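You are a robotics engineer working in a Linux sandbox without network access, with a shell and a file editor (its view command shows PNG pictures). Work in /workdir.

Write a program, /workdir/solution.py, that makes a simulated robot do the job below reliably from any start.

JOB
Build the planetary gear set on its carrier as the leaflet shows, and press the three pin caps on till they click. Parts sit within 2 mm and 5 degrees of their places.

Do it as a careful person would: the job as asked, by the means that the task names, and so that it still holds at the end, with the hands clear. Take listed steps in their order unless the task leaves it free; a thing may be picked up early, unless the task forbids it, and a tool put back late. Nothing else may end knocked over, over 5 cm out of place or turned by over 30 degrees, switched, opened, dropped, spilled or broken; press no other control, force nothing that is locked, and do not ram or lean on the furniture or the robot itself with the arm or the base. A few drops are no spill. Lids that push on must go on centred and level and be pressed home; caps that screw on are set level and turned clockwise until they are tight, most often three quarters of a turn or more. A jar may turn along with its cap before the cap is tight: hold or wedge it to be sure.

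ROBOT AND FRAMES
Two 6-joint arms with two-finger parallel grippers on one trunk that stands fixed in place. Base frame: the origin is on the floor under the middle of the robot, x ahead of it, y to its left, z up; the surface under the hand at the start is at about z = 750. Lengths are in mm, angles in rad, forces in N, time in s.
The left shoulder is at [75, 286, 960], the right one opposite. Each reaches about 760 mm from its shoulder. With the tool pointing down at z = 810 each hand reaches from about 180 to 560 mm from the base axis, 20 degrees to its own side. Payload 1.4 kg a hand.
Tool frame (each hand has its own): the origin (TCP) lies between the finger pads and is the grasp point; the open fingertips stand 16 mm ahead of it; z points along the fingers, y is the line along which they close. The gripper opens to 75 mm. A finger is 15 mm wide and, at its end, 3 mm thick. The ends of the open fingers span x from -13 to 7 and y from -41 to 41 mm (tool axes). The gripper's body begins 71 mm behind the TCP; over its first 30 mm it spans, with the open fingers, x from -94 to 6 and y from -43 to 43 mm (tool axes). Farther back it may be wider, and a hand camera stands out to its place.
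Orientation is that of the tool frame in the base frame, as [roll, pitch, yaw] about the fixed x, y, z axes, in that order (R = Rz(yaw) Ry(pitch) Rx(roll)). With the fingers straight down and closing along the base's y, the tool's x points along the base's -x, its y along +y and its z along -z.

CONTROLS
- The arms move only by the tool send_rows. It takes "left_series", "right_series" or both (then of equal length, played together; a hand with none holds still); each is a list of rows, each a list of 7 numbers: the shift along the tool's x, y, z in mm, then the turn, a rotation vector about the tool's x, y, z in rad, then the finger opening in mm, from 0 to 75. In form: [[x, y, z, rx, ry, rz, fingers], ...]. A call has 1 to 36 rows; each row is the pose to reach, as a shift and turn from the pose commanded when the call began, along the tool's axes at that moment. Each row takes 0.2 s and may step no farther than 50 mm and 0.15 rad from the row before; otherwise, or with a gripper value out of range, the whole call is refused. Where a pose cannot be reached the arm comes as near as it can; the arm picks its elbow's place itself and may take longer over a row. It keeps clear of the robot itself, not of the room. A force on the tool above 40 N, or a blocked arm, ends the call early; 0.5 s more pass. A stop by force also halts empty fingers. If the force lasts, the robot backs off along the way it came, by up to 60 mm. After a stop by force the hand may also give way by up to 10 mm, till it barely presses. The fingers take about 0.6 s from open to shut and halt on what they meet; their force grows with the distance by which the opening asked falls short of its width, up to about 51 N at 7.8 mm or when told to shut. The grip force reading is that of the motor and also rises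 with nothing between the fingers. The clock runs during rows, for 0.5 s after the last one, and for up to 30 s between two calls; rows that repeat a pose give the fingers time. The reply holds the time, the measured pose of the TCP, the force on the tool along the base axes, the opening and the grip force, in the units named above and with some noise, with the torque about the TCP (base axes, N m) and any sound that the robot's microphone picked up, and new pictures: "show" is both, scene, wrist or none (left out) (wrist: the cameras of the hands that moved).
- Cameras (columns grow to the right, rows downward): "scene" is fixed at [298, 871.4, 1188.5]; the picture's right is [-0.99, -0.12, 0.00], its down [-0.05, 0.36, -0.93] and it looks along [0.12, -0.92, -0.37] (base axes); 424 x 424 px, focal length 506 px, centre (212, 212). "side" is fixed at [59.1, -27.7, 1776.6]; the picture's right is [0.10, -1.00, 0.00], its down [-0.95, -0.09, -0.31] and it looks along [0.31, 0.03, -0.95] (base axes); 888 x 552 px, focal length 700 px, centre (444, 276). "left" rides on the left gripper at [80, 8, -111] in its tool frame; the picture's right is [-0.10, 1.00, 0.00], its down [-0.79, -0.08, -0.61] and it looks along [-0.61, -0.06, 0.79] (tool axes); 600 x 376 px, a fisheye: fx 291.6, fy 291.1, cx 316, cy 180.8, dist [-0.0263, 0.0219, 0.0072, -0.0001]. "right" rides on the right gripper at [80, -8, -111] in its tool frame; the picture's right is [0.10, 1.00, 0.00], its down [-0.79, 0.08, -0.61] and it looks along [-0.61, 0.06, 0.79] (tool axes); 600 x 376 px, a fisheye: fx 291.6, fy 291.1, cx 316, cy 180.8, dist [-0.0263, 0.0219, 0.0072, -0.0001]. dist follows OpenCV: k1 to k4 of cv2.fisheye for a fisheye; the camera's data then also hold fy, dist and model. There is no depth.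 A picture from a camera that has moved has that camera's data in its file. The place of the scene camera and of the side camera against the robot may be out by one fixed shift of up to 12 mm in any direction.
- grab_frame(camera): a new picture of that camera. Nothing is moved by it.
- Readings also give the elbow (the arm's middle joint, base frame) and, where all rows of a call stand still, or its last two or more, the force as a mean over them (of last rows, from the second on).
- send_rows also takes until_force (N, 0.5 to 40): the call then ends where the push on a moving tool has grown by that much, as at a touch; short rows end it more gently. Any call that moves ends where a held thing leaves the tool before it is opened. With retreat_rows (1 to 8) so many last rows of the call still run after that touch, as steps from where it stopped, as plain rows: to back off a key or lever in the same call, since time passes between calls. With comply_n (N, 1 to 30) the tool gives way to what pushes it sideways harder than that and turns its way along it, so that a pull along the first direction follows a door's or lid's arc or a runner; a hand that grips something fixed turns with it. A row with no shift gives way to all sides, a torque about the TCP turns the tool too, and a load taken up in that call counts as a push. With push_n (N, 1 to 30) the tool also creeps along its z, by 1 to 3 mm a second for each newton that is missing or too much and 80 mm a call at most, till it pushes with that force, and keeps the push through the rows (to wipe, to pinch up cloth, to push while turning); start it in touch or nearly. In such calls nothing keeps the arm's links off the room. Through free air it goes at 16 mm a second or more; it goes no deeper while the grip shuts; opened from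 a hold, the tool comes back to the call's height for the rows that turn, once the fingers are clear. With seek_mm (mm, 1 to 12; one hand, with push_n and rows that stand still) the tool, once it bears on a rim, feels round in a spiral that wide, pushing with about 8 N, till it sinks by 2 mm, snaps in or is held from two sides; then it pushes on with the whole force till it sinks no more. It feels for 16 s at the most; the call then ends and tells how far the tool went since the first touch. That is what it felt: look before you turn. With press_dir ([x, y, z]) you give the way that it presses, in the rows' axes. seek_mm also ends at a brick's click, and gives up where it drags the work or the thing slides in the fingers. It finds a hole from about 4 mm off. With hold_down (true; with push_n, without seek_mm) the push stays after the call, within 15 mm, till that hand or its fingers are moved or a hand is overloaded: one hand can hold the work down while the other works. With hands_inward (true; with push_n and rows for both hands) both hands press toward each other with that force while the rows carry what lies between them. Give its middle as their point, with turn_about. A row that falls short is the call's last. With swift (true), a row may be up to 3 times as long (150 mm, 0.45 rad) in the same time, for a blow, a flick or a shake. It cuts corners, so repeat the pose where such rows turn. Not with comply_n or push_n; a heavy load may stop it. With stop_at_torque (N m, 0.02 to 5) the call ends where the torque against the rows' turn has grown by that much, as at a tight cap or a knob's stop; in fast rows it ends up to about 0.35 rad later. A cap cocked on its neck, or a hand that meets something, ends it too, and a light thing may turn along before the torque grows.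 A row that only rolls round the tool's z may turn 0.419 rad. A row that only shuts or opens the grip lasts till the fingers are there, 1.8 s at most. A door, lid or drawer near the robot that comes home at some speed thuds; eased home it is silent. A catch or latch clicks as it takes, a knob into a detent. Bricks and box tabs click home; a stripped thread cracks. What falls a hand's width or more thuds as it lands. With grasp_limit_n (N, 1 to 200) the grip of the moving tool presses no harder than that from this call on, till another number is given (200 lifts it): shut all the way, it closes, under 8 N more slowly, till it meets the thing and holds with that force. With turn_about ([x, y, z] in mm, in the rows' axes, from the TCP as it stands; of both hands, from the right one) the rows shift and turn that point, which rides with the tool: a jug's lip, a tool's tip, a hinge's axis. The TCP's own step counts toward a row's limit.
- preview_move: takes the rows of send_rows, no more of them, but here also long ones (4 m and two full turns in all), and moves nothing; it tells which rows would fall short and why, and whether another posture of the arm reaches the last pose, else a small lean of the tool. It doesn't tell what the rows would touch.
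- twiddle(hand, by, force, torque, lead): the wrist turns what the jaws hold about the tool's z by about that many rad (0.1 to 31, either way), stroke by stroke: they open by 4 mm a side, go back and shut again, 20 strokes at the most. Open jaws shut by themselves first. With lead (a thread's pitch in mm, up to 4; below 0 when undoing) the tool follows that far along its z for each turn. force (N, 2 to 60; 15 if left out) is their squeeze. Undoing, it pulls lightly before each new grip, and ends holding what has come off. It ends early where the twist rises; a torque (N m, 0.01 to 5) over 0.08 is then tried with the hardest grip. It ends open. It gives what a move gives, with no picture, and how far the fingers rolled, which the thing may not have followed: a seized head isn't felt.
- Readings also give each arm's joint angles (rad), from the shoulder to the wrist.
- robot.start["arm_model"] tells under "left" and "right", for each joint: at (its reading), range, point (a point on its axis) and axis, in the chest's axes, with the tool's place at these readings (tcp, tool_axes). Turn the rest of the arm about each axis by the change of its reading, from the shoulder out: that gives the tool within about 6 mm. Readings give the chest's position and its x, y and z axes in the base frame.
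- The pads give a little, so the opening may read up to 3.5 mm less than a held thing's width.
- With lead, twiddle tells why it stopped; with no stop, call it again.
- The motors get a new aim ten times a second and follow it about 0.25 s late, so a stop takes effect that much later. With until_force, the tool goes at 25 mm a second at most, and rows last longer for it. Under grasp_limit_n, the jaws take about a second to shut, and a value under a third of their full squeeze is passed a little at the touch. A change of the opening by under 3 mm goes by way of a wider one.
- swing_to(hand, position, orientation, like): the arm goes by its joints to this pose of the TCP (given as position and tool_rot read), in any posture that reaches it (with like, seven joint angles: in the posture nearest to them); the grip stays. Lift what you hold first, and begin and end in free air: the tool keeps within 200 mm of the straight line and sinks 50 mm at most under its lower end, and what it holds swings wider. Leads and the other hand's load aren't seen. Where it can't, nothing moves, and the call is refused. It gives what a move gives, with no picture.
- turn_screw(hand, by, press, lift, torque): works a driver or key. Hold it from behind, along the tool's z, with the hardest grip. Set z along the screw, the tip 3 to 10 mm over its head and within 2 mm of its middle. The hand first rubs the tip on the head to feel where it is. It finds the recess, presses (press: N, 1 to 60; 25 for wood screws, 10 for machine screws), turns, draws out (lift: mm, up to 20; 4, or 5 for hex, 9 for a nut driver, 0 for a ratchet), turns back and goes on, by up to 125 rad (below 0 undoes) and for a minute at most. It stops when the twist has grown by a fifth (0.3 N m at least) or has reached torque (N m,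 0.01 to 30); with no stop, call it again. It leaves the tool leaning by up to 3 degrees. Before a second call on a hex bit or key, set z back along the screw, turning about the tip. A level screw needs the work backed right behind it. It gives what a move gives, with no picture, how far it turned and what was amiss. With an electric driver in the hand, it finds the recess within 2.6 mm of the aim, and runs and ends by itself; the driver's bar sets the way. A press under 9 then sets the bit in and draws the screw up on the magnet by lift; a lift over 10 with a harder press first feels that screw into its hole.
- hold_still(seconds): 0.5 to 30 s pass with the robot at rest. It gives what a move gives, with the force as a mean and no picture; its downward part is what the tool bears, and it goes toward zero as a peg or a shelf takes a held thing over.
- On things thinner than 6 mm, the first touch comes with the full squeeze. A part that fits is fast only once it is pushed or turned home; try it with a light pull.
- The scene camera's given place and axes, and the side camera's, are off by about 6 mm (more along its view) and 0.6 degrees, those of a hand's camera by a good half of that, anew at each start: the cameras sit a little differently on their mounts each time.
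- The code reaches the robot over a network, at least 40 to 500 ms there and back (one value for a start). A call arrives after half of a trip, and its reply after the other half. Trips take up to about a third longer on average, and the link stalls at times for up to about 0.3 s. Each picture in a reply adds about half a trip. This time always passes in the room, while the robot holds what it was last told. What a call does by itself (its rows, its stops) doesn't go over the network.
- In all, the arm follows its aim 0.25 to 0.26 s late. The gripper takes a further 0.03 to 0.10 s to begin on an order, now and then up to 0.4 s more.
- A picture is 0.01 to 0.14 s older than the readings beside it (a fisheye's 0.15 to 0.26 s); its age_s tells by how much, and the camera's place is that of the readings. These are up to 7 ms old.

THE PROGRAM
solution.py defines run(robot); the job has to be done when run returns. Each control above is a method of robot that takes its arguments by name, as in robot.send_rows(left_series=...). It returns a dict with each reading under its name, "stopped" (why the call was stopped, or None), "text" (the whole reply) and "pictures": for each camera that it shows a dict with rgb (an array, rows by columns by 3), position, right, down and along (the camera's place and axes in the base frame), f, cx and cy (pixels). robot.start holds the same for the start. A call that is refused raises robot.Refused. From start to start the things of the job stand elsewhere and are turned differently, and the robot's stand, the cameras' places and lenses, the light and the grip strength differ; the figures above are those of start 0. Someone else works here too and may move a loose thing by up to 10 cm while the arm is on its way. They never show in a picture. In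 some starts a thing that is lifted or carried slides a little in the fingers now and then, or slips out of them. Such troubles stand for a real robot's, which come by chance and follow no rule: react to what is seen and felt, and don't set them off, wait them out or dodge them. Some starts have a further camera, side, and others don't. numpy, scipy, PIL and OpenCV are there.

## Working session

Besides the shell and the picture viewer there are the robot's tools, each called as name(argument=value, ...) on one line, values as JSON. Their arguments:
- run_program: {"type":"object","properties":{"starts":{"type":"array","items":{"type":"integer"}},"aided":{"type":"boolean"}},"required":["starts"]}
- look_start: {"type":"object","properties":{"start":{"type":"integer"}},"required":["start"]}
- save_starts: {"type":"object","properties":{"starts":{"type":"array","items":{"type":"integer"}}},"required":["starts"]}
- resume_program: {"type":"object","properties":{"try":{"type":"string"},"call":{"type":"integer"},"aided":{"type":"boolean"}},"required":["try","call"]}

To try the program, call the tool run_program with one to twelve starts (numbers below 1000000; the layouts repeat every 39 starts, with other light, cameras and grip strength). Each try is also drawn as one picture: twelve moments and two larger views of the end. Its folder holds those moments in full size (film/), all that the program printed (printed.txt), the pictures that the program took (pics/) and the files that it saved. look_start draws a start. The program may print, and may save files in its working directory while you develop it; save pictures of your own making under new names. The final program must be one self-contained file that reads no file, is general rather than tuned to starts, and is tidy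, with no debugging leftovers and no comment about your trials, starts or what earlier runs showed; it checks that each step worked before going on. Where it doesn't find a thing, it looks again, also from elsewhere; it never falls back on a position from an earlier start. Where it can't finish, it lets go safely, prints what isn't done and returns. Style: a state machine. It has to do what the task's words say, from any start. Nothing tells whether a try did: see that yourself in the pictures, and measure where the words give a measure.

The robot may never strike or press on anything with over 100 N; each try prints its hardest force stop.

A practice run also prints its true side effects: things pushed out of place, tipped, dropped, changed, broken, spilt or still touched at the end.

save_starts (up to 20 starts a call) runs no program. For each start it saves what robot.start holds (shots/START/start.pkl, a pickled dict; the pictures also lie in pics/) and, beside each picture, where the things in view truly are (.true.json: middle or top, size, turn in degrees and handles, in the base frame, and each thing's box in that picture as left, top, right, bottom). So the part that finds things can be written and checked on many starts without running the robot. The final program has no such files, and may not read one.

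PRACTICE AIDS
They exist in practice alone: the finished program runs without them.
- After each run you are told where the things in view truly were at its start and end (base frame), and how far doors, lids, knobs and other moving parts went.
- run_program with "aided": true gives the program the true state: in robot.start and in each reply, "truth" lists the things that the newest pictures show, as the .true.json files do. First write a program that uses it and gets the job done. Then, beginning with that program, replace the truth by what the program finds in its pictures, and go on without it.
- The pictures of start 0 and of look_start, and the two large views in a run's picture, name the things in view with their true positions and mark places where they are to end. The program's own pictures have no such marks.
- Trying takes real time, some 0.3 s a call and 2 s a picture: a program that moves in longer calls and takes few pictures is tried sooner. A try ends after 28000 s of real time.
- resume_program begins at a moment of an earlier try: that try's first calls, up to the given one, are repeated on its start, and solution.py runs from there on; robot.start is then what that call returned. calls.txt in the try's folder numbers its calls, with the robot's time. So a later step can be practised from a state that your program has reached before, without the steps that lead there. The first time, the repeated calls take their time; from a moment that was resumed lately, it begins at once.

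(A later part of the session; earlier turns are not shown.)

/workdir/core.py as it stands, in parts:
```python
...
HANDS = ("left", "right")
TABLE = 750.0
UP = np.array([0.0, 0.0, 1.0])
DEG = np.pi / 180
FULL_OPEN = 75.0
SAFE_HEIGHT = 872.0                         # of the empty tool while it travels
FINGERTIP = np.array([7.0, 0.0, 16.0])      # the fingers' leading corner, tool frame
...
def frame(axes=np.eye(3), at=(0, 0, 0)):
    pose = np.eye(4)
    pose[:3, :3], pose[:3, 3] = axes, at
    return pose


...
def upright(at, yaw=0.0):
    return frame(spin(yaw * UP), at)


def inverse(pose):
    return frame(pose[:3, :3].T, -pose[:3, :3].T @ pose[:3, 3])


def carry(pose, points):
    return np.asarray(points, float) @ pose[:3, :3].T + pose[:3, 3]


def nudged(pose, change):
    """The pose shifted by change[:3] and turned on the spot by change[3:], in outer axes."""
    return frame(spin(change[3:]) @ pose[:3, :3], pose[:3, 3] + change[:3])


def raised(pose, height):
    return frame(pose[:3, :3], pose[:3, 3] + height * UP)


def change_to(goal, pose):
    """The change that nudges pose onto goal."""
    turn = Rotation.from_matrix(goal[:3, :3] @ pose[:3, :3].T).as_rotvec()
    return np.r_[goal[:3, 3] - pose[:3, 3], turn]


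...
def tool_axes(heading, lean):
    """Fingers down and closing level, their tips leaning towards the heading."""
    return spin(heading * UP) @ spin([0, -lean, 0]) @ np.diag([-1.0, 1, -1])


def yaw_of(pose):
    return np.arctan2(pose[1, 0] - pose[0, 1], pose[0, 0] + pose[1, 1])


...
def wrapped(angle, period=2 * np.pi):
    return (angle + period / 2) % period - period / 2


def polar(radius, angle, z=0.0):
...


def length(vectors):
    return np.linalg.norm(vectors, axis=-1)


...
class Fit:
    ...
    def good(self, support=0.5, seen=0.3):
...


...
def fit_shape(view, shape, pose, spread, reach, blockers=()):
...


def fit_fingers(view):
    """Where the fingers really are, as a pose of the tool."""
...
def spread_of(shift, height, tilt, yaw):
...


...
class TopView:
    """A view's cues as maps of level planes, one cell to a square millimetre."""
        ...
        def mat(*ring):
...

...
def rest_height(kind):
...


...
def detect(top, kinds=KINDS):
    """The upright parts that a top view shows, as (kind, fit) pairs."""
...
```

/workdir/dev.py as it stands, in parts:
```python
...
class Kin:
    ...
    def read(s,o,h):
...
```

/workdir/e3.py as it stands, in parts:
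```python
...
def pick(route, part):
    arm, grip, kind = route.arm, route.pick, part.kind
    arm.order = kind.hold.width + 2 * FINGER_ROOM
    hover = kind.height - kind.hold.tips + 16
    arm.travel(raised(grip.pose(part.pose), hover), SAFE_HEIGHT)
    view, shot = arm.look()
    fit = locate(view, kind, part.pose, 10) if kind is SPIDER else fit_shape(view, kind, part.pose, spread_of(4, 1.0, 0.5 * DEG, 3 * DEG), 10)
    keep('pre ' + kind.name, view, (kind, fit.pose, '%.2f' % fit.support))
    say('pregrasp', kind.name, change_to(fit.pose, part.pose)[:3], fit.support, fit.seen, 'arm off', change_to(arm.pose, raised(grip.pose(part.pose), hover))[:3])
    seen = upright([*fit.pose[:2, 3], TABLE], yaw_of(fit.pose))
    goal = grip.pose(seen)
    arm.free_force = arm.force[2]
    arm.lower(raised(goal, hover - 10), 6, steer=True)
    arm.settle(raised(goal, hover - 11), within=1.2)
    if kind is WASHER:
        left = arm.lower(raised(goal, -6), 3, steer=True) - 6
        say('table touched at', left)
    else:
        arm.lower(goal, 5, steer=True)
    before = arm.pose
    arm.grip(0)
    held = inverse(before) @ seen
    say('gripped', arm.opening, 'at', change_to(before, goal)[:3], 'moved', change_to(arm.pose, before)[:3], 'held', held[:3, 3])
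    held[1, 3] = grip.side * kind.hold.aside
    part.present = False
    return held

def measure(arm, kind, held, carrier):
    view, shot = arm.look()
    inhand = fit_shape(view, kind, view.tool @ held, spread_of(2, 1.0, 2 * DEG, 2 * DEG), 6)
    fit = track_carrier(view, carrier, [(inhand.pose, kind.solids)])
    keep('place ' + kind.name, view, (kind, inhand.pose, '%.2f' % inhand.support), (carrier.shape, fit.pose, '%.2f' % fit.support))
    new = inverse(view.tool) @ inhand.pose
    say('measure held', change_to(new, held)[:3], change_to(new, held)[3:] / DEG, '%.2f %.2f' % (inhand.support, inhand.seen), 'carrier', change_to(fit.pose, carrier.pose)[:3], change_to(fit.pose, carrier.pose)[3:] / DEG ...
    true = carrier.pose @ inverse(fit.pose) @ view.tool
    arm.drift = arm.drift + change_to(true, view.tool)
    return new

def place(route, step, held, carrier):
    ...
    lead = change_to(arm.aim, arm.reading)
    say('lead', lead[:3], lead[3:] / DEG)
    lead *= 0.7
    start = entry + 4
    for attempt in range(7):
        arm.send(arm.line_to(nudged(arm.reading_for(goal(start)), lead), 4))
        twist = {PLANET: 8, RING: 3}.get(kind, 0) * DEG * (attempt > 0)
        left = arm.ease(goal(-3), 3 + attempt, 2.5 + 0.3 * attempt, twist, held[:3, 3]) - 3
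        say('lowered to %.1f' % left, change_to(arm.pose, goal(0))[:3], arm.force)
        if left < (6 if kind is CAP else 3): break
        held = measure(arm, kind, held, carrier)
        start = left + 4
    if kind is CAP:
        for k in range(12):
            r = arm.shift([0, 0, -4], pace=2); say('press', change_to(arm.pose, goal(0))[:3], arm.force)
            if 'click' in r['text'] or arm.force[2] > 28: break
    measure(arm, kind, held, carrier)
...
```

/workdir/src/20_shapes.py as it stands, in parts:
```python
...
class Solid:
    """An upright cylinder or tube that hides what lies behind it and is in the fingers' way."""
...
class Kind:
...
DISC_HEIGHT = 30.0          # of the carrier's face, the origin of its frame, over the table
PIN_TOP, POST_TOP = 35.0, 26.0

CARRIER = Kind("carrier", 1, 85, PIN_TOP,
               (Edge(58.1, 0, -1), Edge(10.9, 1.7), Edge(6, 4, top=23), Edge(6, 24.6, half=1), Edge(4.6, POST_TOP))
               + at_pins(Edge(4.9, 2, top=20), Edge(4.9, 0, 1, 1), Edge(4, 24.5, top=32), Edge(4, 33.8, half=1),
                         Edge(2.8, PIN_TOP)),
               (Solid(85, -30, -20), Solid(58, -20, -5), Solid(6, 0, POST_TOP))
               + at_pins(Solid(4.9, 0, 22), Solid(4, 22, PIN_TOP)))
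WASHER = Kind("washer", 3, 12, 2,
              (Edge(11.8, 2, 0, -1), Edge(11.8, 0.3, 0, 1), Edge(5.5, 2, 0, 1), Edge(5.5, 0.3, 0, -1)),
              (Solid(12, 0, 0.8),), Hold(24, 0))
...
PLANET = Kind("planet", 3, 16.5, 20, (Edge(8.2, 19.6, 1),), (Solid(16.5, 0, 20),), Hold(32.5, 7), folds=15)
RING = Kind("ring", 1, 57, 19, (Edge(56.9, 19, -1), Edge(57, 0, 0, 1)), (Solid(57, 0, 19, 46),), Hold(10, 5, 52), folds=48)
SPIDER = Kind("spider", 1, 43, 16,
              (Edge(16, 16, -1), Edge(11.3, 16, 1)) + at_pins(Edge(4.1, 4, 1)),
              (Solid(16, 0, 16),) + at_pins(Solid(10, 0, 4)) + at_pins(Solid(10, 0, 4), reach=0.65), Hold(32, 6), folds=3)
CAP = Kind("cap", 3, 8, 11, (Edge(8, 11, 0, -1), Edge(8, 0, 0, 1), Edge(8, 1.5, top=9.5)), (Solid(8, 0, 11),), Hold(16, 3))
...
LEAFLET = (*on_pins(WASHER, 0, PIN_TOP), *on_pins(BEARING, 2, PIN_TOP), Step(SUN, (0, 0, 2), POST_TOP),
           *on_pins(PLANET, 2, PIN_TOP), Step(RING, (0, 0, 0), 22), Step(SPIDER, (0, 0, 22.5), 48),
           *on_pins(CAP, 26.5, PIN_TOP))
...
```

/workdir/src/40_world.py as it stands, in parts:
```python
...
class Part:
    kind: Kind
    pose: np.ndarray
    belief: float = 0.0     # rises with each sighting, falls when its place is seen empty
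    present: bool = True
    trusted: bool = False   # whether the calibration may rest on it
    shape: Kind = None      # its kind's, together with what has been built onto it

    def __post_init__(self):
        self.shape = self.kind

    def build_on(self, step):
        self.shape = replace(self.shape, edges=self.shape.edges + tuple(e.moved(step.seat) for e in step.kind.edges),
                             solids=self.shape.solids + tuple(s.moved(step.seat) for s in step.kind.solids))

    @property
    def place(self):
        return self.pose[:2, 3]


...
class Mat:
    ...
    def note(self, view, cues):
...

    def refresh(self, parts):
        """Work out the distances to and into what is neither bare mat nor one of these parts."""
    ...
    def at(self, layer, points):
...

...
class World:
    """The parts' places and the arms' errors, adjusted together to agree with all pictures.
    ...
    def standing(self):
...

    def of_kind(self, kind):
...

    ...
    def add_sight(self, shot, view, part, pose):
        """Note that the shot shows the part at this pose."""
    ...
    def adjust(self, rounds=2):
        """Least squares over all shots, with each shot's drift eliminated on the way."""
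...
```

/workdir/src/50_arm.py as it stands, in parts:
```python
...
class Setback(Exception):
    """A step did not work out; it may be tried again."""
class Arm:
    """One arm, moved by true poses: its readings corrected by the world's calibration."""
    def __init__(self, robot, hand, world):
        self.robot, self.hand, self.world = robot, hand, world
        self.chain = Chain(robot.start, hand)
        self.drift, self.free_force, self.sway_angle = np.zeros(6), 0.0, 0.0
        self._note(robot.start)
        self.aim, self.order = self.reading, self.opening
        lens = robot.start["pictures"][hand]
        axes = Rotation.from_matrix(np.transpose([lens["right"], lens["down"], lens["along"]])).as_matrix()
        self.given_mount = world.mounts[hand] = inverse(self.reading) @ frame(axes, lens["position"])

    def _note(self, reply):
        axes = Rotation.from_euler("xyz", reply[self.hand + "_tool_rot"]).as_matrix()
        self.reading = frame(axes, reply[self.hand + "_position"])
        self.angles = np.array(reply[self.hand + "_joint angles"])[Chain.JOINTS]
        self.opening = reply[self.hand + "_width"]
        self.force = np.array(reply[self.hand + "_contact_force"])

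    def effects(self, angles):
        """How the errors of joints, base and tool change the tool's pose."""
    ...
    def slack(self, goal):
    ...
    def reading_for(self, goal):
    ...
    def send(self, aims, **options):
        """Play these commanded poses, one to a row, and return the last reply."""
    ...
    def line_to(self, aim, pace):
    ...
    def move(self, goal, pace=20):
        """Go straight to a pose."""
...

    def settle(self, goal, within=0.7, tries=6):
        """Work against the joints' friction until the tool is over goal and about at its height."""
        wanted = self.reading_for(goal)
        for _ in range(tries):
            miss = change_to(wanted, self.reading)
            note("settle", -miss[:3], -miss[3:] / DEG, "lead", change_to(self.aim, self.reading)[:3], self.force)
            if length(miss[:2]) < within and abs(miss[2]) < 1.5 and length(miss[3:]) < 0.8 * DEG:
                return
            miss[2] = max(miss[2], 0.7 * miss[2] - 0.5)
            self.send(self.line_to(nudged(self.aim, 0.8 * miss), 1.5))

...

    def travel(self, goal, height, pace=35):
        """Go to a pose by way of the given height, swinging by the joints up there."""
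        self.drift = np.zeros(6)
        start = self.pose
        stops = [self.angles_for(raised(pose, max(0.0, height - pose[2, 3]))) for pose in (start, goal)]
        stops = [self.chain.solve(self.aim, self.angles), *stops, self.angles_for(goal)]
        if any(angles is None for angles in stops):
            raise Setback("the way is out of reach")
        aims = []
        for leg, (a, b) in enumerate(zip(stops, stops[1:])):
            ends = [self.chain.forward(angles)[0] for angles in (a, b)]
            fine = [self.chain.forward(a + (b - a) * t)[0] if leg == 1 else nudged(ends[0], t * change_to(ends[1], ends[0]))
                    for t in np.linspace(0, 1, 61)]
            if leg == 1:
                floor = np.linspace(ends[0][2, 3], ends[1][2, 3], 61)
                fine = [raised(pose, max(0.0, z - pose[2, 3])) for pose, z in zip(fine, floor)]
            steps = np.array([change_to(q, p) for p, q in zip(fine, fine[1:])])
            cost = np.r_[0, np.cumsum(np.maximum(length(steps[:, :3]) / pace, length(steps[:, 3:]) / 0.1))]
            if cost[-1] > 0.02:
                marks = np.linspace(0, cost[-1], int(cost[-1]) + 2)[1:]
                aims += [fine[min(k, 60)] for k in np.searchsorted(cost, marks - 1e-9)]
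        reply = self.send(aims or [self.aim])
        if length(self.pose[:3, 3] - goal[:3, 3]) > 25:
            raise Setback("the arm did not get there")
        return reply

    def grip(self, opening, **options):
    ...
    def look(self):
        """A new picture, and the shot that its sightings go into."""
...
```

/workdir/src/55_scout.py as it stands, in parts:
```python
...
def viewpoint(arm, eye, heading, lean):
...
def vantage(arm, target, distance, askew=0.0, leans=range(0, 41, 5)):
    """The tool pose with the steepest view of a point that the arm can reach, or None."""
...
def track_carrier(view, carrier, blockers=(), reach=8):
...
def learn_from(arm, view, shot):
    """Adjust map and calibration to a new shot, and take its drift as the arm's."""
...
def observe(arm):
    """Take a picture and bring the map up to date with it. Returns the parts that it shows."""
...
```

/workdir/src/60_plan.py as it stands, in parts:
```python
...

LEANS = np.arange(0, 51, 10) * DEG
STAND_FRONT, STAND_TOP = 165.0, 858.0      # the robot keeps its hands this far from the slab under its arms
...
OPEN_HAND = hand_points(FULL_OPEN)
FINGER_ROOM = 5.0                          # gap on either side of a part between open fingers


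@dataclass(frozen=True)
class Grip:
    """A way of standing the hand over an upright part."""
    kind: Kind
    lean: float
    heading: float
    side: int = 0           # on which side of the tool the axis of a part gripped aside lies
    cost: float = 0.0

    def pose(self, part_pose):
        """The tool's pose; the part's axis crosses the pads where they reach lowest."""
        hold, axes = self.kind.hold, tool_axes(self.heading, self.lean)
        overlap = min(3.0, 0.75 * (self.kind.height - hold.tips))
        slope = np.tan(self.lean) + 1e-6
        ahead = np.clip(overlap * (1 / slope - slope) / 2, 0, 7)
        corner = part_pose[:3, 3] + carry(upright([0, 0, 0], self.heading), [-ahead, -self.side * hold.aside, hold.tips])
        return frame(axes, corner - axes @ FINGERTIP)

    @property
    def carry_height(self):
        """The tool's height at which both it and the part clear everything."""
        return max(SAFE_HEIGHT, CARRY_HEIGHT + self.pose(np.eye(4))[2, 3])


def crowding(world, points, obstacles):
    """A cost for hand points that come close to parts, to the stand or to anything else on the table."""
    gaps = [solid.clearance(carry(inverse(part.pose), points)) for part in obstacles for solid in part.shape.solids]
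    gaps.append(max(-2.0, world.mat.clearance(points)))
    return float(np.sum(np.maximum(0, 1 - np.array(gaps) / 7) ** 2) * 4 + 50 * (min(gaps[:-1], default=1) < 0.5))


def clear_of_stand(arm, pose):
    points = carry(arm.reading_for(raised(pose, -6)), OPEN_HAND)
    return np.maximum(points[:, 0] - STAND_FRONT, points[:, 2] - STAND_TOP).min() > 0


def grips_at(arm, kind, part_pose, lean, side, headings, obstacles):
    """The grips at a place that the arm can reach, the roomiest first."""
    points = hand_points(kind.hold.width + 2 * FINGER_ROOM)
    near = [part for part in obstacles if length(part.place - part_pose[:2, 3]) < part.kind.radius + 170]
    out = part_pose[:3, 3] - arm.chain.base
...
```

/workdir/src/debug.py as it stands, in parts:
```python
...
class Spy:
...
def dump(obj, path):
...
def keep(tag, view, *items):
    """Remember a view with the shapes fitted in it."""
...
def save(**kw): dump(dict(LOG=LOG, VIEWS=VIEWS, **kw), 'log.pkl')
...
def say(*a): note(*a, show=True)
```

View /workdir/v/a.png

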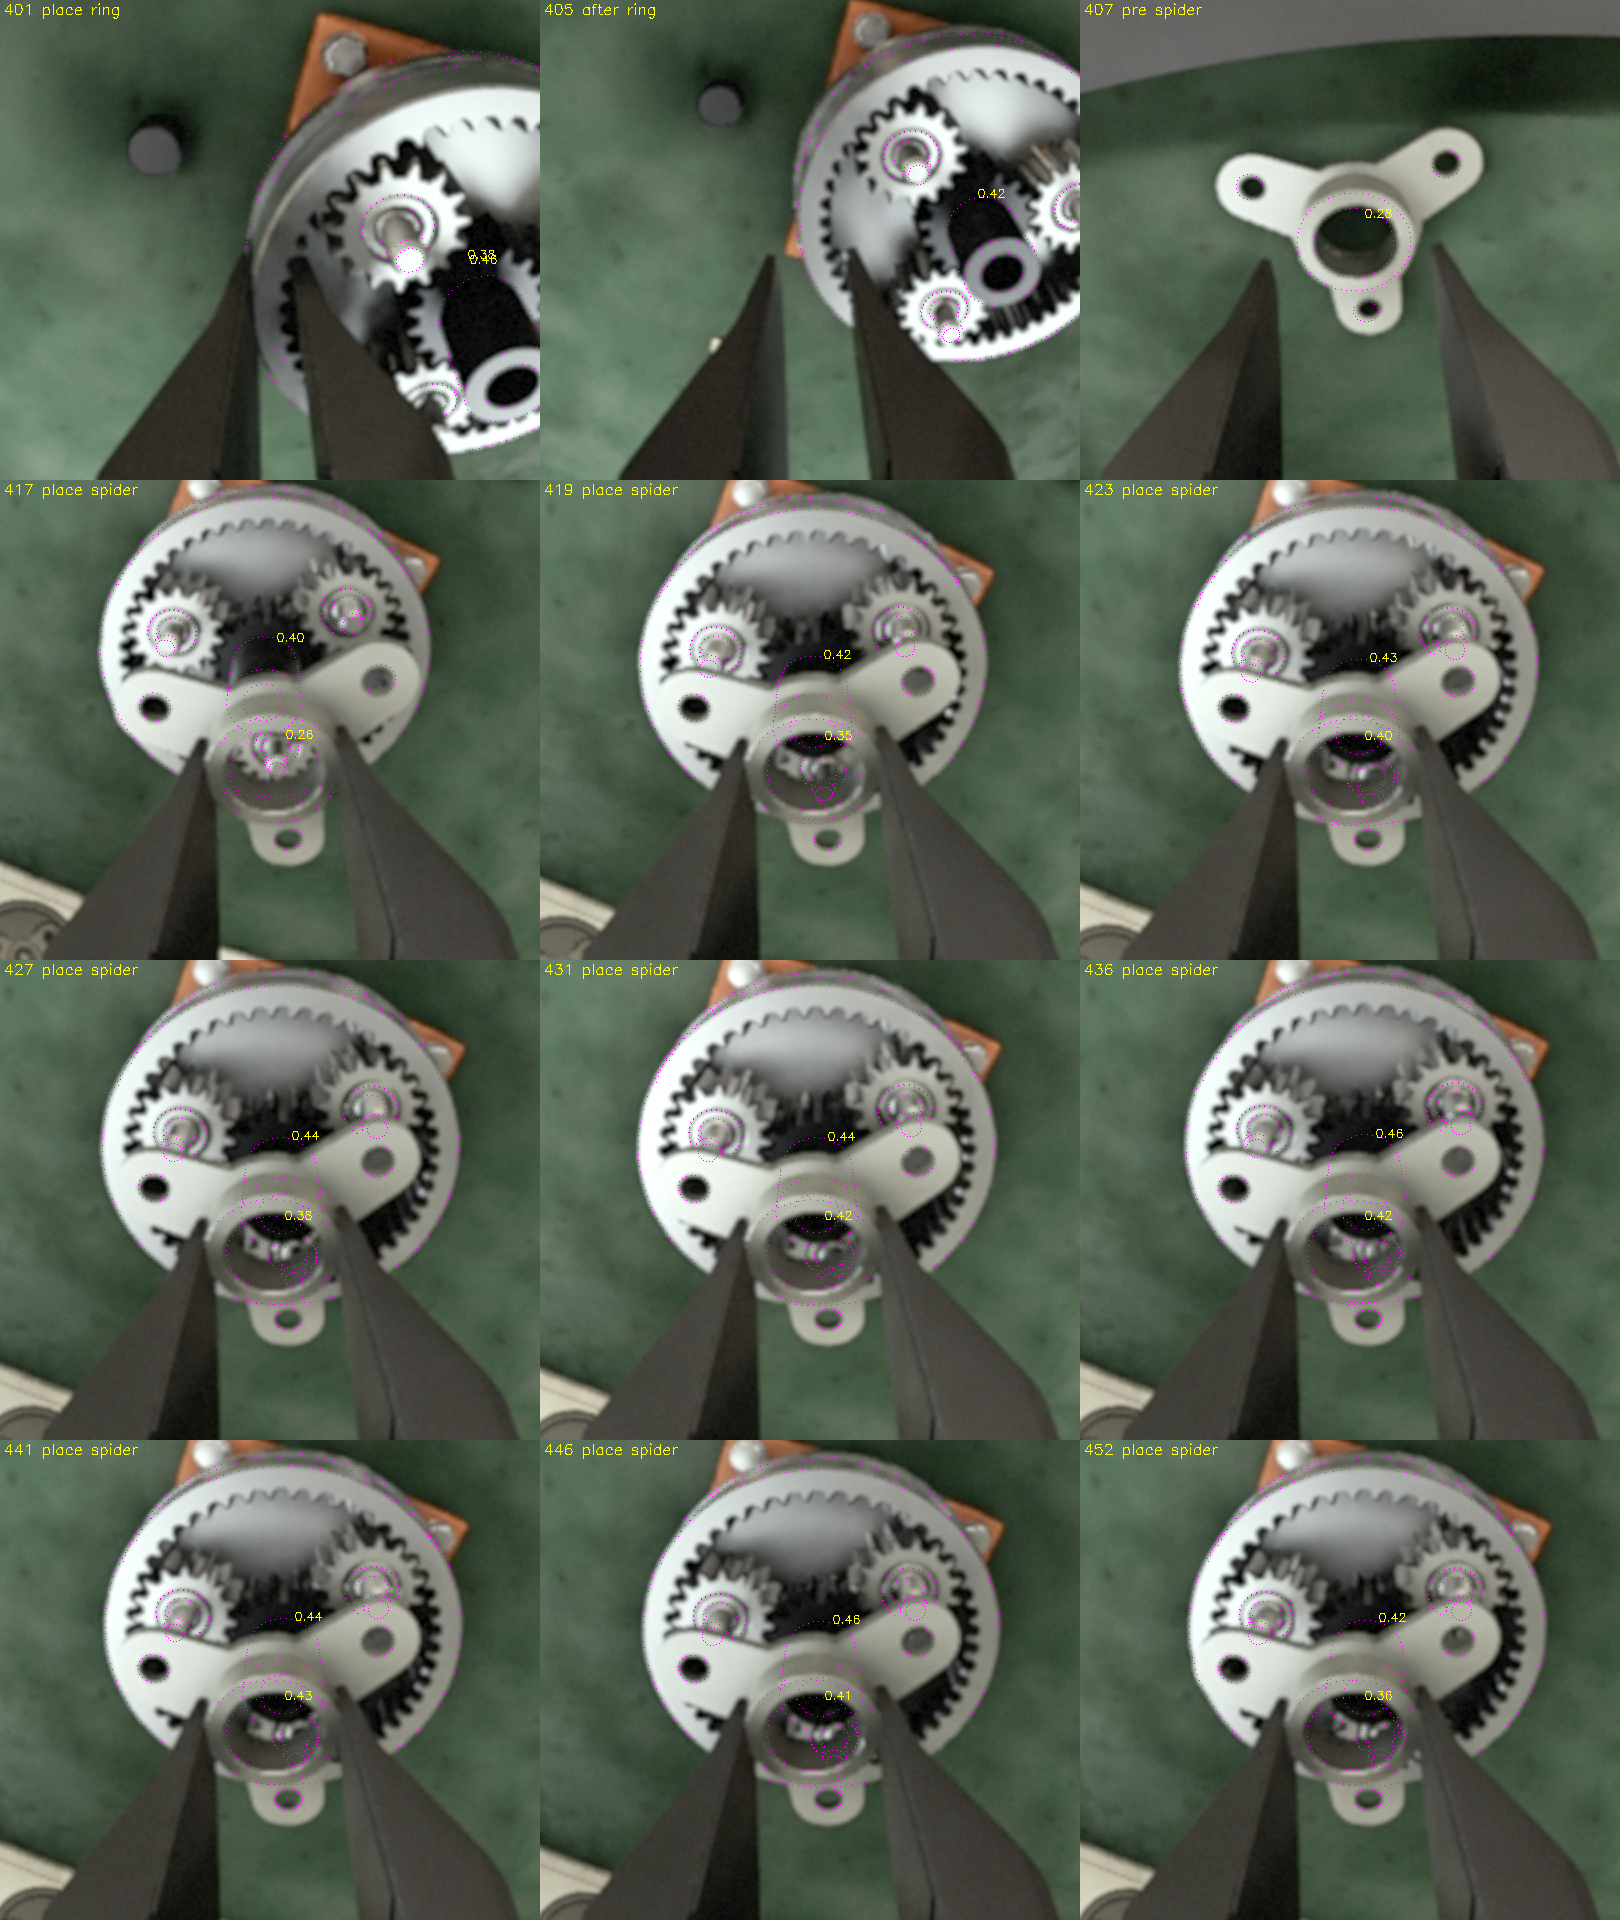

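```bash
cd /workdir && python3 - <<'E'
s=open('src/50_arm.py').read()
a=s.index('    def settle(');b=s.index('    def travel(')
s=s[:a]+'''    def relax(self):
        """Take the load off whatever the tool bears on."""
        self.send(self.line_to(self.reading, 12))

    def wiggle(self, change, sway, twist=0.0, pivot=(0, 0, 0), rows=12):
        """Change the pose, swaying through the middle in ever new directions and twisting about an upright axis.

        That frees the joints from their friction and lets a part find its way in. The axis
        goes through the pivot, a point in the tool's frame.
        """
        aims = []
        for row in range(1, rows + 1):
            self.sway_angle += 17 * DEG
            aim = nudged(self.aim, change * row / rows)
            axis, aside = carry(aim, pivot), polar(sway * np.sin(row * np.pi / 3), self.sway_angle)
            aims.append(upright(axis + aside, twist * np.sin(2 * np.pi * row / rows)) @ frame(at=-axis) @ aim)
        if self.send(aims)["stopped"]:
            raise Setback("the hand was stopped")

    def descend(self, goal, push=4.0, free=0.0, sway=2.0, twist=0.0, pivot=(0, 0, 0)):
        """Wiggle down to goal, or until the tool bears on something with push newtons.

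        Down to the height free over goal it steers; below, the sides are left to what guides
        it. Returns the height over goal at which it ends.
        """
        wanted, lag = self.reading_for(goal), 0.0
        while True:
            miss = change_to(wanted, self.reading)
            height, load = -miss[2], self.force[2] - self.free_force
            if height < 0.8 or lag > 13 + push or (lag > 3 and load > push):
                return height
            steering = height > free + 0.5 and lag < 5
            change = miss * (0.7 if steering else 0.0)
            change[2] = -np.clip(height - free if steering and height > free + 2.5 else height, 2.5, 7.0)
            self.wiggle(change, sway, twist, pivot)
            lag = max(0.0, lag - change[2] - (wanted[2, 3] + height - self.reading[2, 3]))
            if steering and lag < 2:
                self.free_force += 0.4 * (self.force[2] - self.free_force)
            note("descend", change_to(self.reading, wanted)[:3], change_to(self.reading, wanted)[3:] / DEG, "lead", change_to(self.aim, self.reading)[:3], "lag %.1f" % lag, self.force, "%.1f" % self.free_force)

'''+s[b:]
s=s.replace('''        self.force = np.array(reply[self.hand + "_contact_force"])
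''','''        self.force = np.array(reply[self.hand + "_contact_force"])
        self.clicks += any(word in str(reply.get("heard", "")) for word in ("snap", "click"))
''')
s=s.replace("self.drift, self.free_force, self.sway_angle = np.zeros(6), 0.0, 0.0","self.drift, self.free_force, self.sway_angle, self.clicks = np.zeros(6), 0.0, 0.0, 0")
s=s.replace('''        self.drift = np.zeros(6)
        start = self.pose
''','''        if length(self.aim[:3, 3] - self.reading[:3, 3]) > 12:
            self.relax()
        self.drift = np.zeros(6)
        start = self.pose
''')
s=s.replace('''        if length(self.pose[:3, 3] - goal[:3, 3]) > 25:
            raise Setback("the arm did not get there")
        return reply
''','''        if reply["stopped"] or length(self.pose[:3, 3] - goal[:3, 3]) > 25:
            raise Setback("the arm did not get there")
        self.free_force = self.force[2]
''')
open('src/50_arm.py','w').write(s)

s=open('src/20_shapes.py').read()
s=s.replace('Kind("carrier", 1, 85,','Kind("carrier", 1, 58,').replace("(Solid(85, -30, -20), Solid(58, -20, -5), Solid(6, 0, POST_TOP))","(Solid(58, -30, -1), Solid(6, 0, POST_TOP))")
open('src/20_shapes.py','w').write(s)

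s=open('src/40_world.py').read()
s=s.replace("    shape: Kind = None ","    handed: bool = False    # whether it has been set down on its way\n    shape: Kind = None ")
open('src/40_world.py','w').write(s)

s=open('src/60_plan.py').read()
s=s.replace("LEANS = np.arange(0, 51, 10) * DEG","LEANS = np.array([0, 10, -10, 20, -20, 30, 40, 50]) * DEG")
s=s.replace('''        slope = np.tan(self.lean) + 1e-6
        ahead = np.clip(overlap * (1 / slope - slope) / 2, 0, 7)
        corner = part_pose[:3, 3] + carry(upright([0, 0, 0], self.heading), [-ahead, -self.side * hold.aside, hold.tips])
        return frame(axes, corner - axes @ FINGERTIP)
''','''        slope, way = abs(np.tan(self.lean)) + 1e-6, 1 if self.lean >= 0 else -1
        ahead = way * np.clip(overlap * (1 / slope - slope) / 2, 0, 7)
        corner = carry(upright(part_pose[:3, 3], self.heading), [-ahead, -self.side * hold.aside, hold.tips])
        return frame(axes, corner - axes @ (FINGERTIP * [way, 1, 1]))
''')
a=s.index('@dataclass\nclass Route')
s=s[:a]+'''@dataclass
class Route:
    """How one arm takes a part from where it is to a goal: its seat, or a stop on the table."""
    arm: Arm
    pick: Grip
    put: Grip
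    goal: np.ndarray
    cost: float

    @property
    def final(self):
        return self.goal[2, 3] > TABLE + 1


def plan_route(arms, part, goal):
    """The best route of one of the arms for a part to the goal pose, or None."""
    kind, final, best = part.kind, goal[2, 3] > TABLE + 1, None
    around = np.arange(0, 360, 10) * DEG
    turned = final and kind is SPIDER
    for lean, arm, side in product(LEANS, arms, (-1, 1) if kind.hold.aside else (0,)):
        awkward = (lean / ((15 if final else 25) * DEG)) ** 2 + (lean < 0)
        if best and best.cost < awkward:
            continue
        obstacles = [other for other in arm.world.standing() if other is not part and other.belief > 1]
        for pick in islice(grips_at(arm, kind, part.pose, lean, side, around, obstacles), 12 if turned else 1):
            headings = pick.heading + yaw_of(goal) - yaw_of(part.pose) + np.arange(3) * 2 * np.pi / 3 if turned else around
            for put in islice(grips_at(arm, kind, goal, lean, side, headings, obstacles), 1):
                cost = awkward + pick.cost + put.cost + arm.world.grudge(arm.hand, pick, part.place)
                if not best or cost < best.cost:
                    best = Route(arm, pick, put, goal, cost)
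    return best


def free_spots(world, kind, near):
    """Poses on the table where a part can be set down with room around it, the handiest first."""
    places = np.stack(np.meshgrid(np.arange(260.0, 500, 12), np.arange(-300.0, 400, 12)), -1).reshape(-1, 2)
    gaps = [length(places - part.place) - part.kind.radius - 20 * (part.kind is CARRIER) for part in world.standing()]
    room = np.min(gaps + [world.mat.at(world.mat.room, places)], 0) - kind.radius
    score = np.where(room > 14, np.minimum(room, 40) - length(places - near) / 8, -np.inf)
    while np.isfinite(score.max()):
        place = places[score.argmax()]
        yield upright([*place, TABLE])
        score[length(places - place) < 70] = -np.inf


def plan(arms, part, seat):
    """The route straight to the seat or, where that is awkward, to a stop on the way."""
    world = arms[0].world
    world.mat.refresh(world.standing())
    direct = plan_route(arms, part, seat)
    if direct and (part.handed or direct.cost < STOP_COST + 1):
        return direct
    for spot in islice(free_spots(world, part.kind, HANDOVER), 6):
        first = plan_route(arms, part, spot)
        second = first and plan_route(arms, replace(part, pose=spot), seat)
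        if second:
            return direct if direct and direct.cost < first.cost + STOP_COST + second.cost else first
    return direct
'''
s=s.replace("FINGER_ROOM = 5.0 ","HANDOVER = np.array([320.0, 20.0])         # a place that both arms reach well\nSTOP_COST = 3.0\nFINGER_ROOM = 5.0 ")
s=s.replace("arm.world.grudge(arm.hand, pick, part.place)","0")
s=s.replace("pick.cost + put.cost + 0","pick.cost + put.cost")
open('src/60_plan.py','w').write(s)
E
cat > src/70_handle.py <<'E'


# ---------------------------------------------------------------- handling a part

SEATED = 4.0                # a part that stops this near its seat is on it
SNAP_LIMIT = 32.0           # the hardest push on a cap
SEARCH = ((0, 0), (0, 0), (1.2, 0), (-1.2, 0), (0.5, 0.9), (-0.5, -0.9), (2.4, 0), (-2.4, 0), (1.2, -0.9), (-1.2, 0.9))


@dataclass
class Load:
    """A part in the fingers."""
    arm: Arm
    kind: Kind
    grip: Grip
    held: np.ndarray        # its pose in the tool's frame

    def still_there(self):
        return abs(self.arm.opening - self.kind.hold.width + 1) < 3.5

    def check(self):
        if not self.still_there():
            raise Setback(f"the {self.kind.name} is not in the fingers")

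    def tool_for(self, grip, pose, height=0.0, turn=0.0):
        """The tool's pose that brings the part to this height over a pose."""
        heading = grip.heading + turn
        if self.kind is SPIDER and pose[2, 3] > TABLE + 1:
            heading -= wrapped(yaw_of(frame(tool_axes(grip.heading, grip.lean)) @ self.held) - yaw_of(pose), 2 * np.pi / 3)
        axes = tool_axes(heading, grip.lean)
        return frame(axes, pose[:3, 3] + height * UP - axes @ self.held[:3, 3])

    def measure(self, carrier=None):
        """See how the part lies in the fingers and, in the same picture, where the hand is over the carrier."""
        self.check()
        view, _ = self.arm.look()
        fit = fit_shape(view, self.kind, view.tool @ self.held, spread_of(2, 0.8, 1 * DEG, 2 * DEG), 6)
        items = [(self.kind, fit.pose, "%.2f" % fit.support)]
        moved = change_to(inverse(view.tool) @ fit.pose, self.held)
        note("held", moved[:3], moved[3:] / DEG, "%.2f %.2f" % (fit.support, fit.seen))
        if fit.support > 0.35:
            self.held = inverse(view.tool) @ fit.pose
        if carrier:
            fit = track_carrier(view, carrier, [(view.tool @ self.held, self.kind.solids)])
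            items.append((carrier.shape, fit.pose, "%.2f" % fit.support))
            note("carrier", change_to(fit.pose, carrier.pose)[:3], change_to(fit.pose, carrier.pose)[3:] / DEG, "%.2f %.2f" % (fit.support, fit.seen))
            if fit.good(0.3, 0.1):
                self.arm.drift = self.arm.drift + change_to(carrier.pose @ inverse(fit.pose) @ view.tool, view.tool)
        keep("held " + self.kind.name, view, *items)

    def release(self):
        self.arm.relax()
        self.arm.grip(self.kind.hold.width + 8)


def pick_up(arm, grip, part):
    kind = part.kind
    arm.order = kind.hold.width + 2 * FINGER_ROOM
    hover = kind.height - kind.hold.tips + 17
    arm.travel(raised(grip.pose(part.pose), hover), SAFE_HEIGHT)
    view, _ = arm.look()
    fit = fit_shape(view, kind, part.pose, spread_of(4, 1.0, 0.5 * DEG, 3 * DEG), 10)
    keep("pre " + kind.name, view, (kind, fit.pose, "%.2f" % fit.support))
    note("pregrasp", kind.name, change_to(fit.pose, part.pose)[:3], "%.2f %.2f" % (fit.support, fit.seen))
    if fit.support < 0.22:
        raise Setback(f"the {kind.name} is no longer there")
    seen = upright([*fit.pose[:2, 3], TABLE], yaw_of(fit.pose))
    goal = grip.pose(seen)
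    if kind is WASHER:
        left = arm.descend(raised(goal, -6), push=2.5, free=9, sway=1.2) - 6
        note("table touched at %.2f" % left)
    elif arm.descend(goal, sway=1.5) > 4:
        raise Setback(f"the fingers met something on their way round the {kind.name}")
    held = inverse(arm.pose) @ seen
    arm.grip(0)
    held[1, 3] = grip.side * kind.hold.aside
    if kind is RING:
        held[0, 3] = (inverse(goal) @ seen)[0, 3]
    note("gripped", arm.opening, change_to(arm.pose, goal)[:3], "held", held[:3, 3])
    return Load(arm, kind, grip, held)


def set_down(load, grip, spot):
    """Stand the part on the table. Returns its pose."""
    arm = load.arm
    arm.travel(load.tool_for(grip, spot, 18), grip.carry_height)
    load.measure()
    arm.descend(load.tool_for(grip, spot, -6), push=2.5, free=9, sway=1.2)
    load.check()
    pose = arm.pose @ load.held
    load.release()
    return upright([*pose[:2, 3], TABLE], yaw_of(pose))


def insert(load, grip, carrier, step):
    """Lower the part onto its seat; where it meets something on the way, lift it and try a little aside."""
    arm, kind = load.arm, load.kind
    seat, block = carrier.pose @ upright(step.seat), step.entry - step.seat[2]
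    arm.travel(load.tool_for(grip, seat, block + 19), grip.carry_height)
    load.measure(carrier)
    arm.descend(load.tool_for(grip, seat, block + 8))
    pitch = 2 * np.pi / kind.folds if kind in (PLANET, RING) else 0.0
    for attempt, (ahead, aside) in enumerate(SEARCH):
        load.measure(carrier)
        target = frame(seat[:3, :3], carry(upright(seat[:3, 3], grip.heading), [ahead, aside, 0]))
        goal = load.tool_for(grip, target, -3, wrapped(0.38 * pitch * attempt, pitch or 1))
        if attempt:
            lead = change_to(arm.aim, arm.reading) * [1, 1, 0, 1, 1, 1]
            arm.send(arm.line_to(nudged(arm.reading_for(raised(goal, block + 12)), lead), 6))
        twist = 0.25 * pitch + (1.5 * DEG if kind is SPIDER and block < 18 else 0)
        block = arm.descend(goal, 3.5 + 0.5 * attempt, block + 4, 2.5, twist, load.held[:3, 3]) - 3
        say("  lowered to %.1f" % block, change_to(arm.pose, raised(goal, 3))[:3], arm.force)
        load.check()
        if block < SEATED:
            return
    raise Setback(f"the {kind.name} does not go in")


def press(arm, clicks):
    """Push down until a cap clicks. Returns whether it did."""
    for _ in range(22):
        if arm.clicks > clicks or arm.force[2] - arm.free_force > SNAP_LIMIT:
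            break
        if arm.shift(-4 * UP, 2)["stopped"]:
            break
        note("press", arm.pose[:3, 3], arm.force)
    return arm.clicks > clicks


def press_with_fingertips(arm, grip, seat):
    """Push on a seated cap's top with the shut fingers. Returns whether it clicked."""
    top = raised(grip.pose(seat), CAP.height - CAP.hold.tips)
    arm.move(raised(top, 18), 8)
    arm.grip(0)
    clicks = arm.clicks
    return arm.descend(raised(top, -4), free=9) > 1 and press(arm, clicks)
E
cat > src/80_job.py <<'E'


# ---------------------------------------------------------------- the job

WORKPLACE = np.array([420.0, 65.0, TABLE + DISC_HEIGHT])      # where the hands first look for the carrier
CALIBRATION_VIEWS = ((260, 0, 0), (240, 50, 0), (240, -50, 0), (250, 20, 30), (250, -20, 25))   # distance, askew, lean
SURVEY_ROWS = ((150, 0), (255, 0), (350, 8), (395, 25))       # the camera's x and the hand's lean
SURVEY_LINES = {"left": (60, 240, 420), "right": (0, -160, -330)}
PATIENCE = 10               # setbacks borne in one step


class Job:
    """The state machine: each state is a method that returns the next one."""

    def __init__(self, robot):
        self.robot, self.world = robot, World()
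        self.arms = [Arm(robot, hand, self.world) for hand in HANDS]
        self.parked, self.steps, self.setbacks, self.searches = [], list(LEAFLET), 0, 0
        self.carrier = self.part = self.route = self.load = self.lost_at = None

    def run(self, state):
        while state:
            try:
                checkpoint(self, state)
                state = state()
            except (Setback, self.robot.Refused) as trouble:
                print("Setback:", trouble); note("SETBACK", trouble)
                self.setbacks += 1
                state = self.recover if self.setbacks < PATIENCE else self.give_up if self.setbacks < PATIENCE + 3 else None

    @property
    def seat(self):
        return self.carrier.pose @ upright(self.steps[0].seat)

    def park(self, arm):
        if arm not in self.parked:
            side = 1 if arm.hand == "left" else -1
            arm.travel(frame(tool_axes(side * 30 * DEG, 10 * DEG), [280, side * 420, 1000]), SAFE_HEIGHT)
            self.parked.append(arm)

    def use(self, arm):
        """Clear the way for this arm."""
        for other in self.arms:
            if other is not arm:
                self.park(other)
        self.parked = [other for other in self.parked if other is not arm]
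        return arm

    def look_at(self, arm, target, distance, askew=0.0):
        """Observe a point from above, if the arm can. Returns the parts that it saw."""
        pose = vantage(arm, target, distance, askew)
        if pose is None:
            return []
        self.use(arm).travel(pose, SAFE_HEIGHT)
        arm.order = FULL_OPEN
        return observe(arm)

    # ------------------------------------------------------------ states

    def calibrate(self):
        for arm in self.arms:
            self.carrier = calibrate_arm(self.use(arm), self.carrier)
            survey_side(arm)
        for p in sorted(self.world.standing(), key=lambda p: p.kind.name): note("map", p.kind.name, p.pose[:3, 3], "%.1f" % p.belief)
        return self.choose

    def choose(self):
        """Settle on the part for the next step."""
        if not self.steps:
            return self.finish
        for self.part in self.world.of_kind(self.steps[0].kind):
            self.route = plan(self.arms, self.part, self.seat)
            if self.route:
                return self.inspect
        return self.search

    def search(self):
        """Look for a missing part: first round where it was last, then all over the table."""
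        kind = self.steps[0].kind
        self.searches += 1
        say("SEARCH", kind.name, self.lost_at)
        if self.searches > 4:
            return self.give_up
        if self.lost_at is not None:
            target, self.lost_at = np.array([*self.lost_at, TABLE]), None
            arm = min(self.arms, key=lambda arm: length(target - arm.chain.base))
            for distance, askew in ((300, 0), (260, 45), (260, -45)):
                if any(part.kind is kind for part in self.look_at(arm, target, distance, askew * DEG)):
                    break
        else:
            for arm in self.arms:
                survey_side(self.use(arm), self.searches)
        return self.choose

    def inspect(self):
        """Make sure from close by that the part is what and where the map says."""
        part, arm = self.part, self.route.arm
        for askew in (0, 35):
            if part in self.look_at(arm, part.pose[:3, 3], 215, askew * DEG):
                self.route = plan(self.arms, part, self.seat)
                if self.route:
                    return self.pick
        say("not confirmed", part.kind.name, part.place, "%.1f" % part.belief)
        part.present, self.lost_at = False, part.place
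        return self.choose

    def pick(self):
        r = self.route
        say("STEP", 15 - len(self.steps), self.part.kind.name, self.part.place, r.arm.hand, "lean %.0f pick %.0f put %.0f" % (r.pick.lean / DEG, r.pick.heading / DEG, r.put.heading / DEG), "cost %.1f" % r.cost, "" if r.final else "via %s" % r.goal[:2, 3])
        arm = self.use(self.route.arm)
        self.load = pick_up(arm, self.route.pick, self.part)
        self.load.check()
        self.part.present = False
        arm.relax()
        arm.shift(22 * UP, 6)
        self.load.measure()
        return self.place if self.route.final else self.hand_over

    def hand_over(self):
        pose = set_down(self.load, self.route.put, self.route.goal)
        self.world.parts.append(Part(self.load.kind, pose, belief=5, handed=True))
        self.load = None
        return self.choose

    def place(self):
        load, arm, step = self.load, self.load.arm, self.steps[0]
        clicks = arm.clicks
        insert(load, self.route.put, self.carrier, step)
        clicked = step.kind is CAP and press(arm, clicks)
        load.release()
        self.load = None
        arm.shift((step.entry - step.seat[2] + 20) * UP, 8)
        if step.kind is CAP and not clicked and not press_with_fingertips(arm, self.route.put, self.seat):
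            say("NO CLICK")
        return self.check

    def check(self):
        step, arm = self.steps[0], self.route.arm
        self.carrier.build_on(step)
        view, _ = arm.look()
        fit = track_carrier(view, self.carrier)
        keep("after " + step.kind.name, view, (self.carrier.shape, fit.pose, "%.2f" % fit.support))
        self.steps.pop(0)
        self.setbacks = self.searches = 0
        return self.choose

    def recover(self):
        """Get a hand that still holds its part rid of it, and begin the step anew."""
        load = self.load
        if load and load.still_there():
            load.arm.relax()
            for spot in islice(free_spots(self.world, load.kind, self.part.place), 12):
                for grip in grips_at(load.arm, load.kind, spot, load.grip.lean, load.grip.side, np.arange(0, 360, 10) * DEG, self.world.standing()):
                    self.route = Route(load.arm, load.grip, grip, spot, 0)
                    return self.hand_over
        if load:
            self.lost_at, self.load = load.arm.pose[:2, 3], None
            load.release()
        return self.choose if self.carrier else self.calibrate

    def give_up(self):
        print("Not done:", ", ".join(step.kind.name for step in self.steps))
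        if self.load:
            self.load.release()
            self.load = None
        return self.finish

    def finish(self):
        for arm in self.arms:
            self.park(arm)


def run(robot):
    job = Job(robot)
    job.run(job.calibrate)
E
cat >> src/55_scout.py <<'E'


def calibrate_arm(arm, carrier):
    """View the carrier from several sides, finding it first if need be. Returns it."""
    world, offsets, sightings = arm.world, [], 0
    views = [(330, 0, 0)] + list(CALIBRATION_VIEWS) + [(330, 30, 0), (330, -30, 0), (300, 0, 20)]
    for index, (distance, askew, lean) in enumerate(views):
        if sightings > len(CALIBRATION_VIEWS):
            break
        target = carrier.pose[:3, 3] if carrier else WORKPLACE + polar(60.0 * (index > 0), 2.4 * index)
        pose = vantage(arm, target, distance if sightings else 330, askew * DEG, range(lean, 41, 5))
        if pose is None:
            continue
        arm.travel(pose, SAFE_HEIGHT + 30)
        view, shot = arm.look()
        fingers = fit_fingers(view)
        if fingers.support > 0.55:
            offsets.append((inverse(view.tool) @ fingers.pose)[:3, 3])
        found = detect(TopView(view, target[:2], 130 if sightings else 200), [CARRIER])
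        note("calib", arm.hand, index, [(f.pose[:3, 3], f.support) for _, f in found], fingers.support)
        keep("calib", view, *[(CARRIER, f.pose, "%.2f" % f.support) for _, f in found])
        for _, fit in found[:1]:
            if carrier is None:
                carrier = Part(CARRIER, upright([*fit.pose[:2, 3], rest_height(CARRIER)], yaw_of(fit.pose)), 9, trusted=True)
                world.parts.append(carrier)
            world.add_sight(shot, view, carrier, fit.pose)
            learn_from(arm, view, shot)
            sightings += 1
    if sightings < 2:
        raise Setback("the carrier is not in sight")
    if offsets:
        world.mounts[arm.hand] = inverse(frame(at=np.median(offsets, 0))) @ arm.given_mount
        world.adjust()
        note("mount", arm.hand, np.median(offsets, 0), np.std(offsets, 0), len(offsets))
    return carrier


def survey_side(arm, round_=0):
    """Observe the arm's half of the table; each round looks from other places."""
    shift = polar(45.0 * (round_ > 0), 2.4 * round_, -12.0 * round_)
    arm.order = FULL_OPEN
    for line, y in enumerate(SURVEY_LINES[arm.hand]):
        for x, lean in SURVEY_ROWS[::1 if line % 2 else -1]:
            pose = viewpoint(arm, shift + [x, y, 1000], 0, lean * DEG)
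            if arm.slack(pose) > 0.05 and clear_of_stand(arm, pose):
                arm.travel(pose, SAFE_HEIGHT)
                observe(arm)
E
cat >> src/debug.py <<'E'
CK = None
def checkpoint(job, state):
    note('STATE', state.__name__)
    if state.__name__ in ('choose', 'place'): dump((job, state.__name__), 'ck_%d.pkl' % job.robot.n)
E
cat > dev_run.py <<'E'
def run(robot):
    robot = Spy(robot); t = time.time()
    try:
        if CK:
            job, name = load(CK, robot); robot.n = int(CK.split('_')[-1][:-4]); job.run(getattr(job, name))
        else:
            job = Job(robot); job.run(job.calibrate)
    finally:
        save(start=robot.start); print('left to do', len(job.steps), 'real %.0f' % (time.time() - t))
E
./build.sh dev_run.py; python3 - <<'E'
import pickle,sys
sys.path.insert(0,'/workdir')
from lib import *
D=load('runs/013_start0/log.pkl')
for e in D['LOG']:
    if e['n']==478: print({k:v for k,v in e['o'].items() if 'left' not in k and 'right' not in k and k!='text'})
E
```

```text
{'stopped': None, 'time': 889.8, 'chest position': [-0.2, -0.1, 960.0], 'chest axes': [[1.0, 0.0, 0.0002], [0.0, 1.0, 0.0], [-0.0002, 0.0, 1.0]], 'heard': 'snap', 'pictures': {}}
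```

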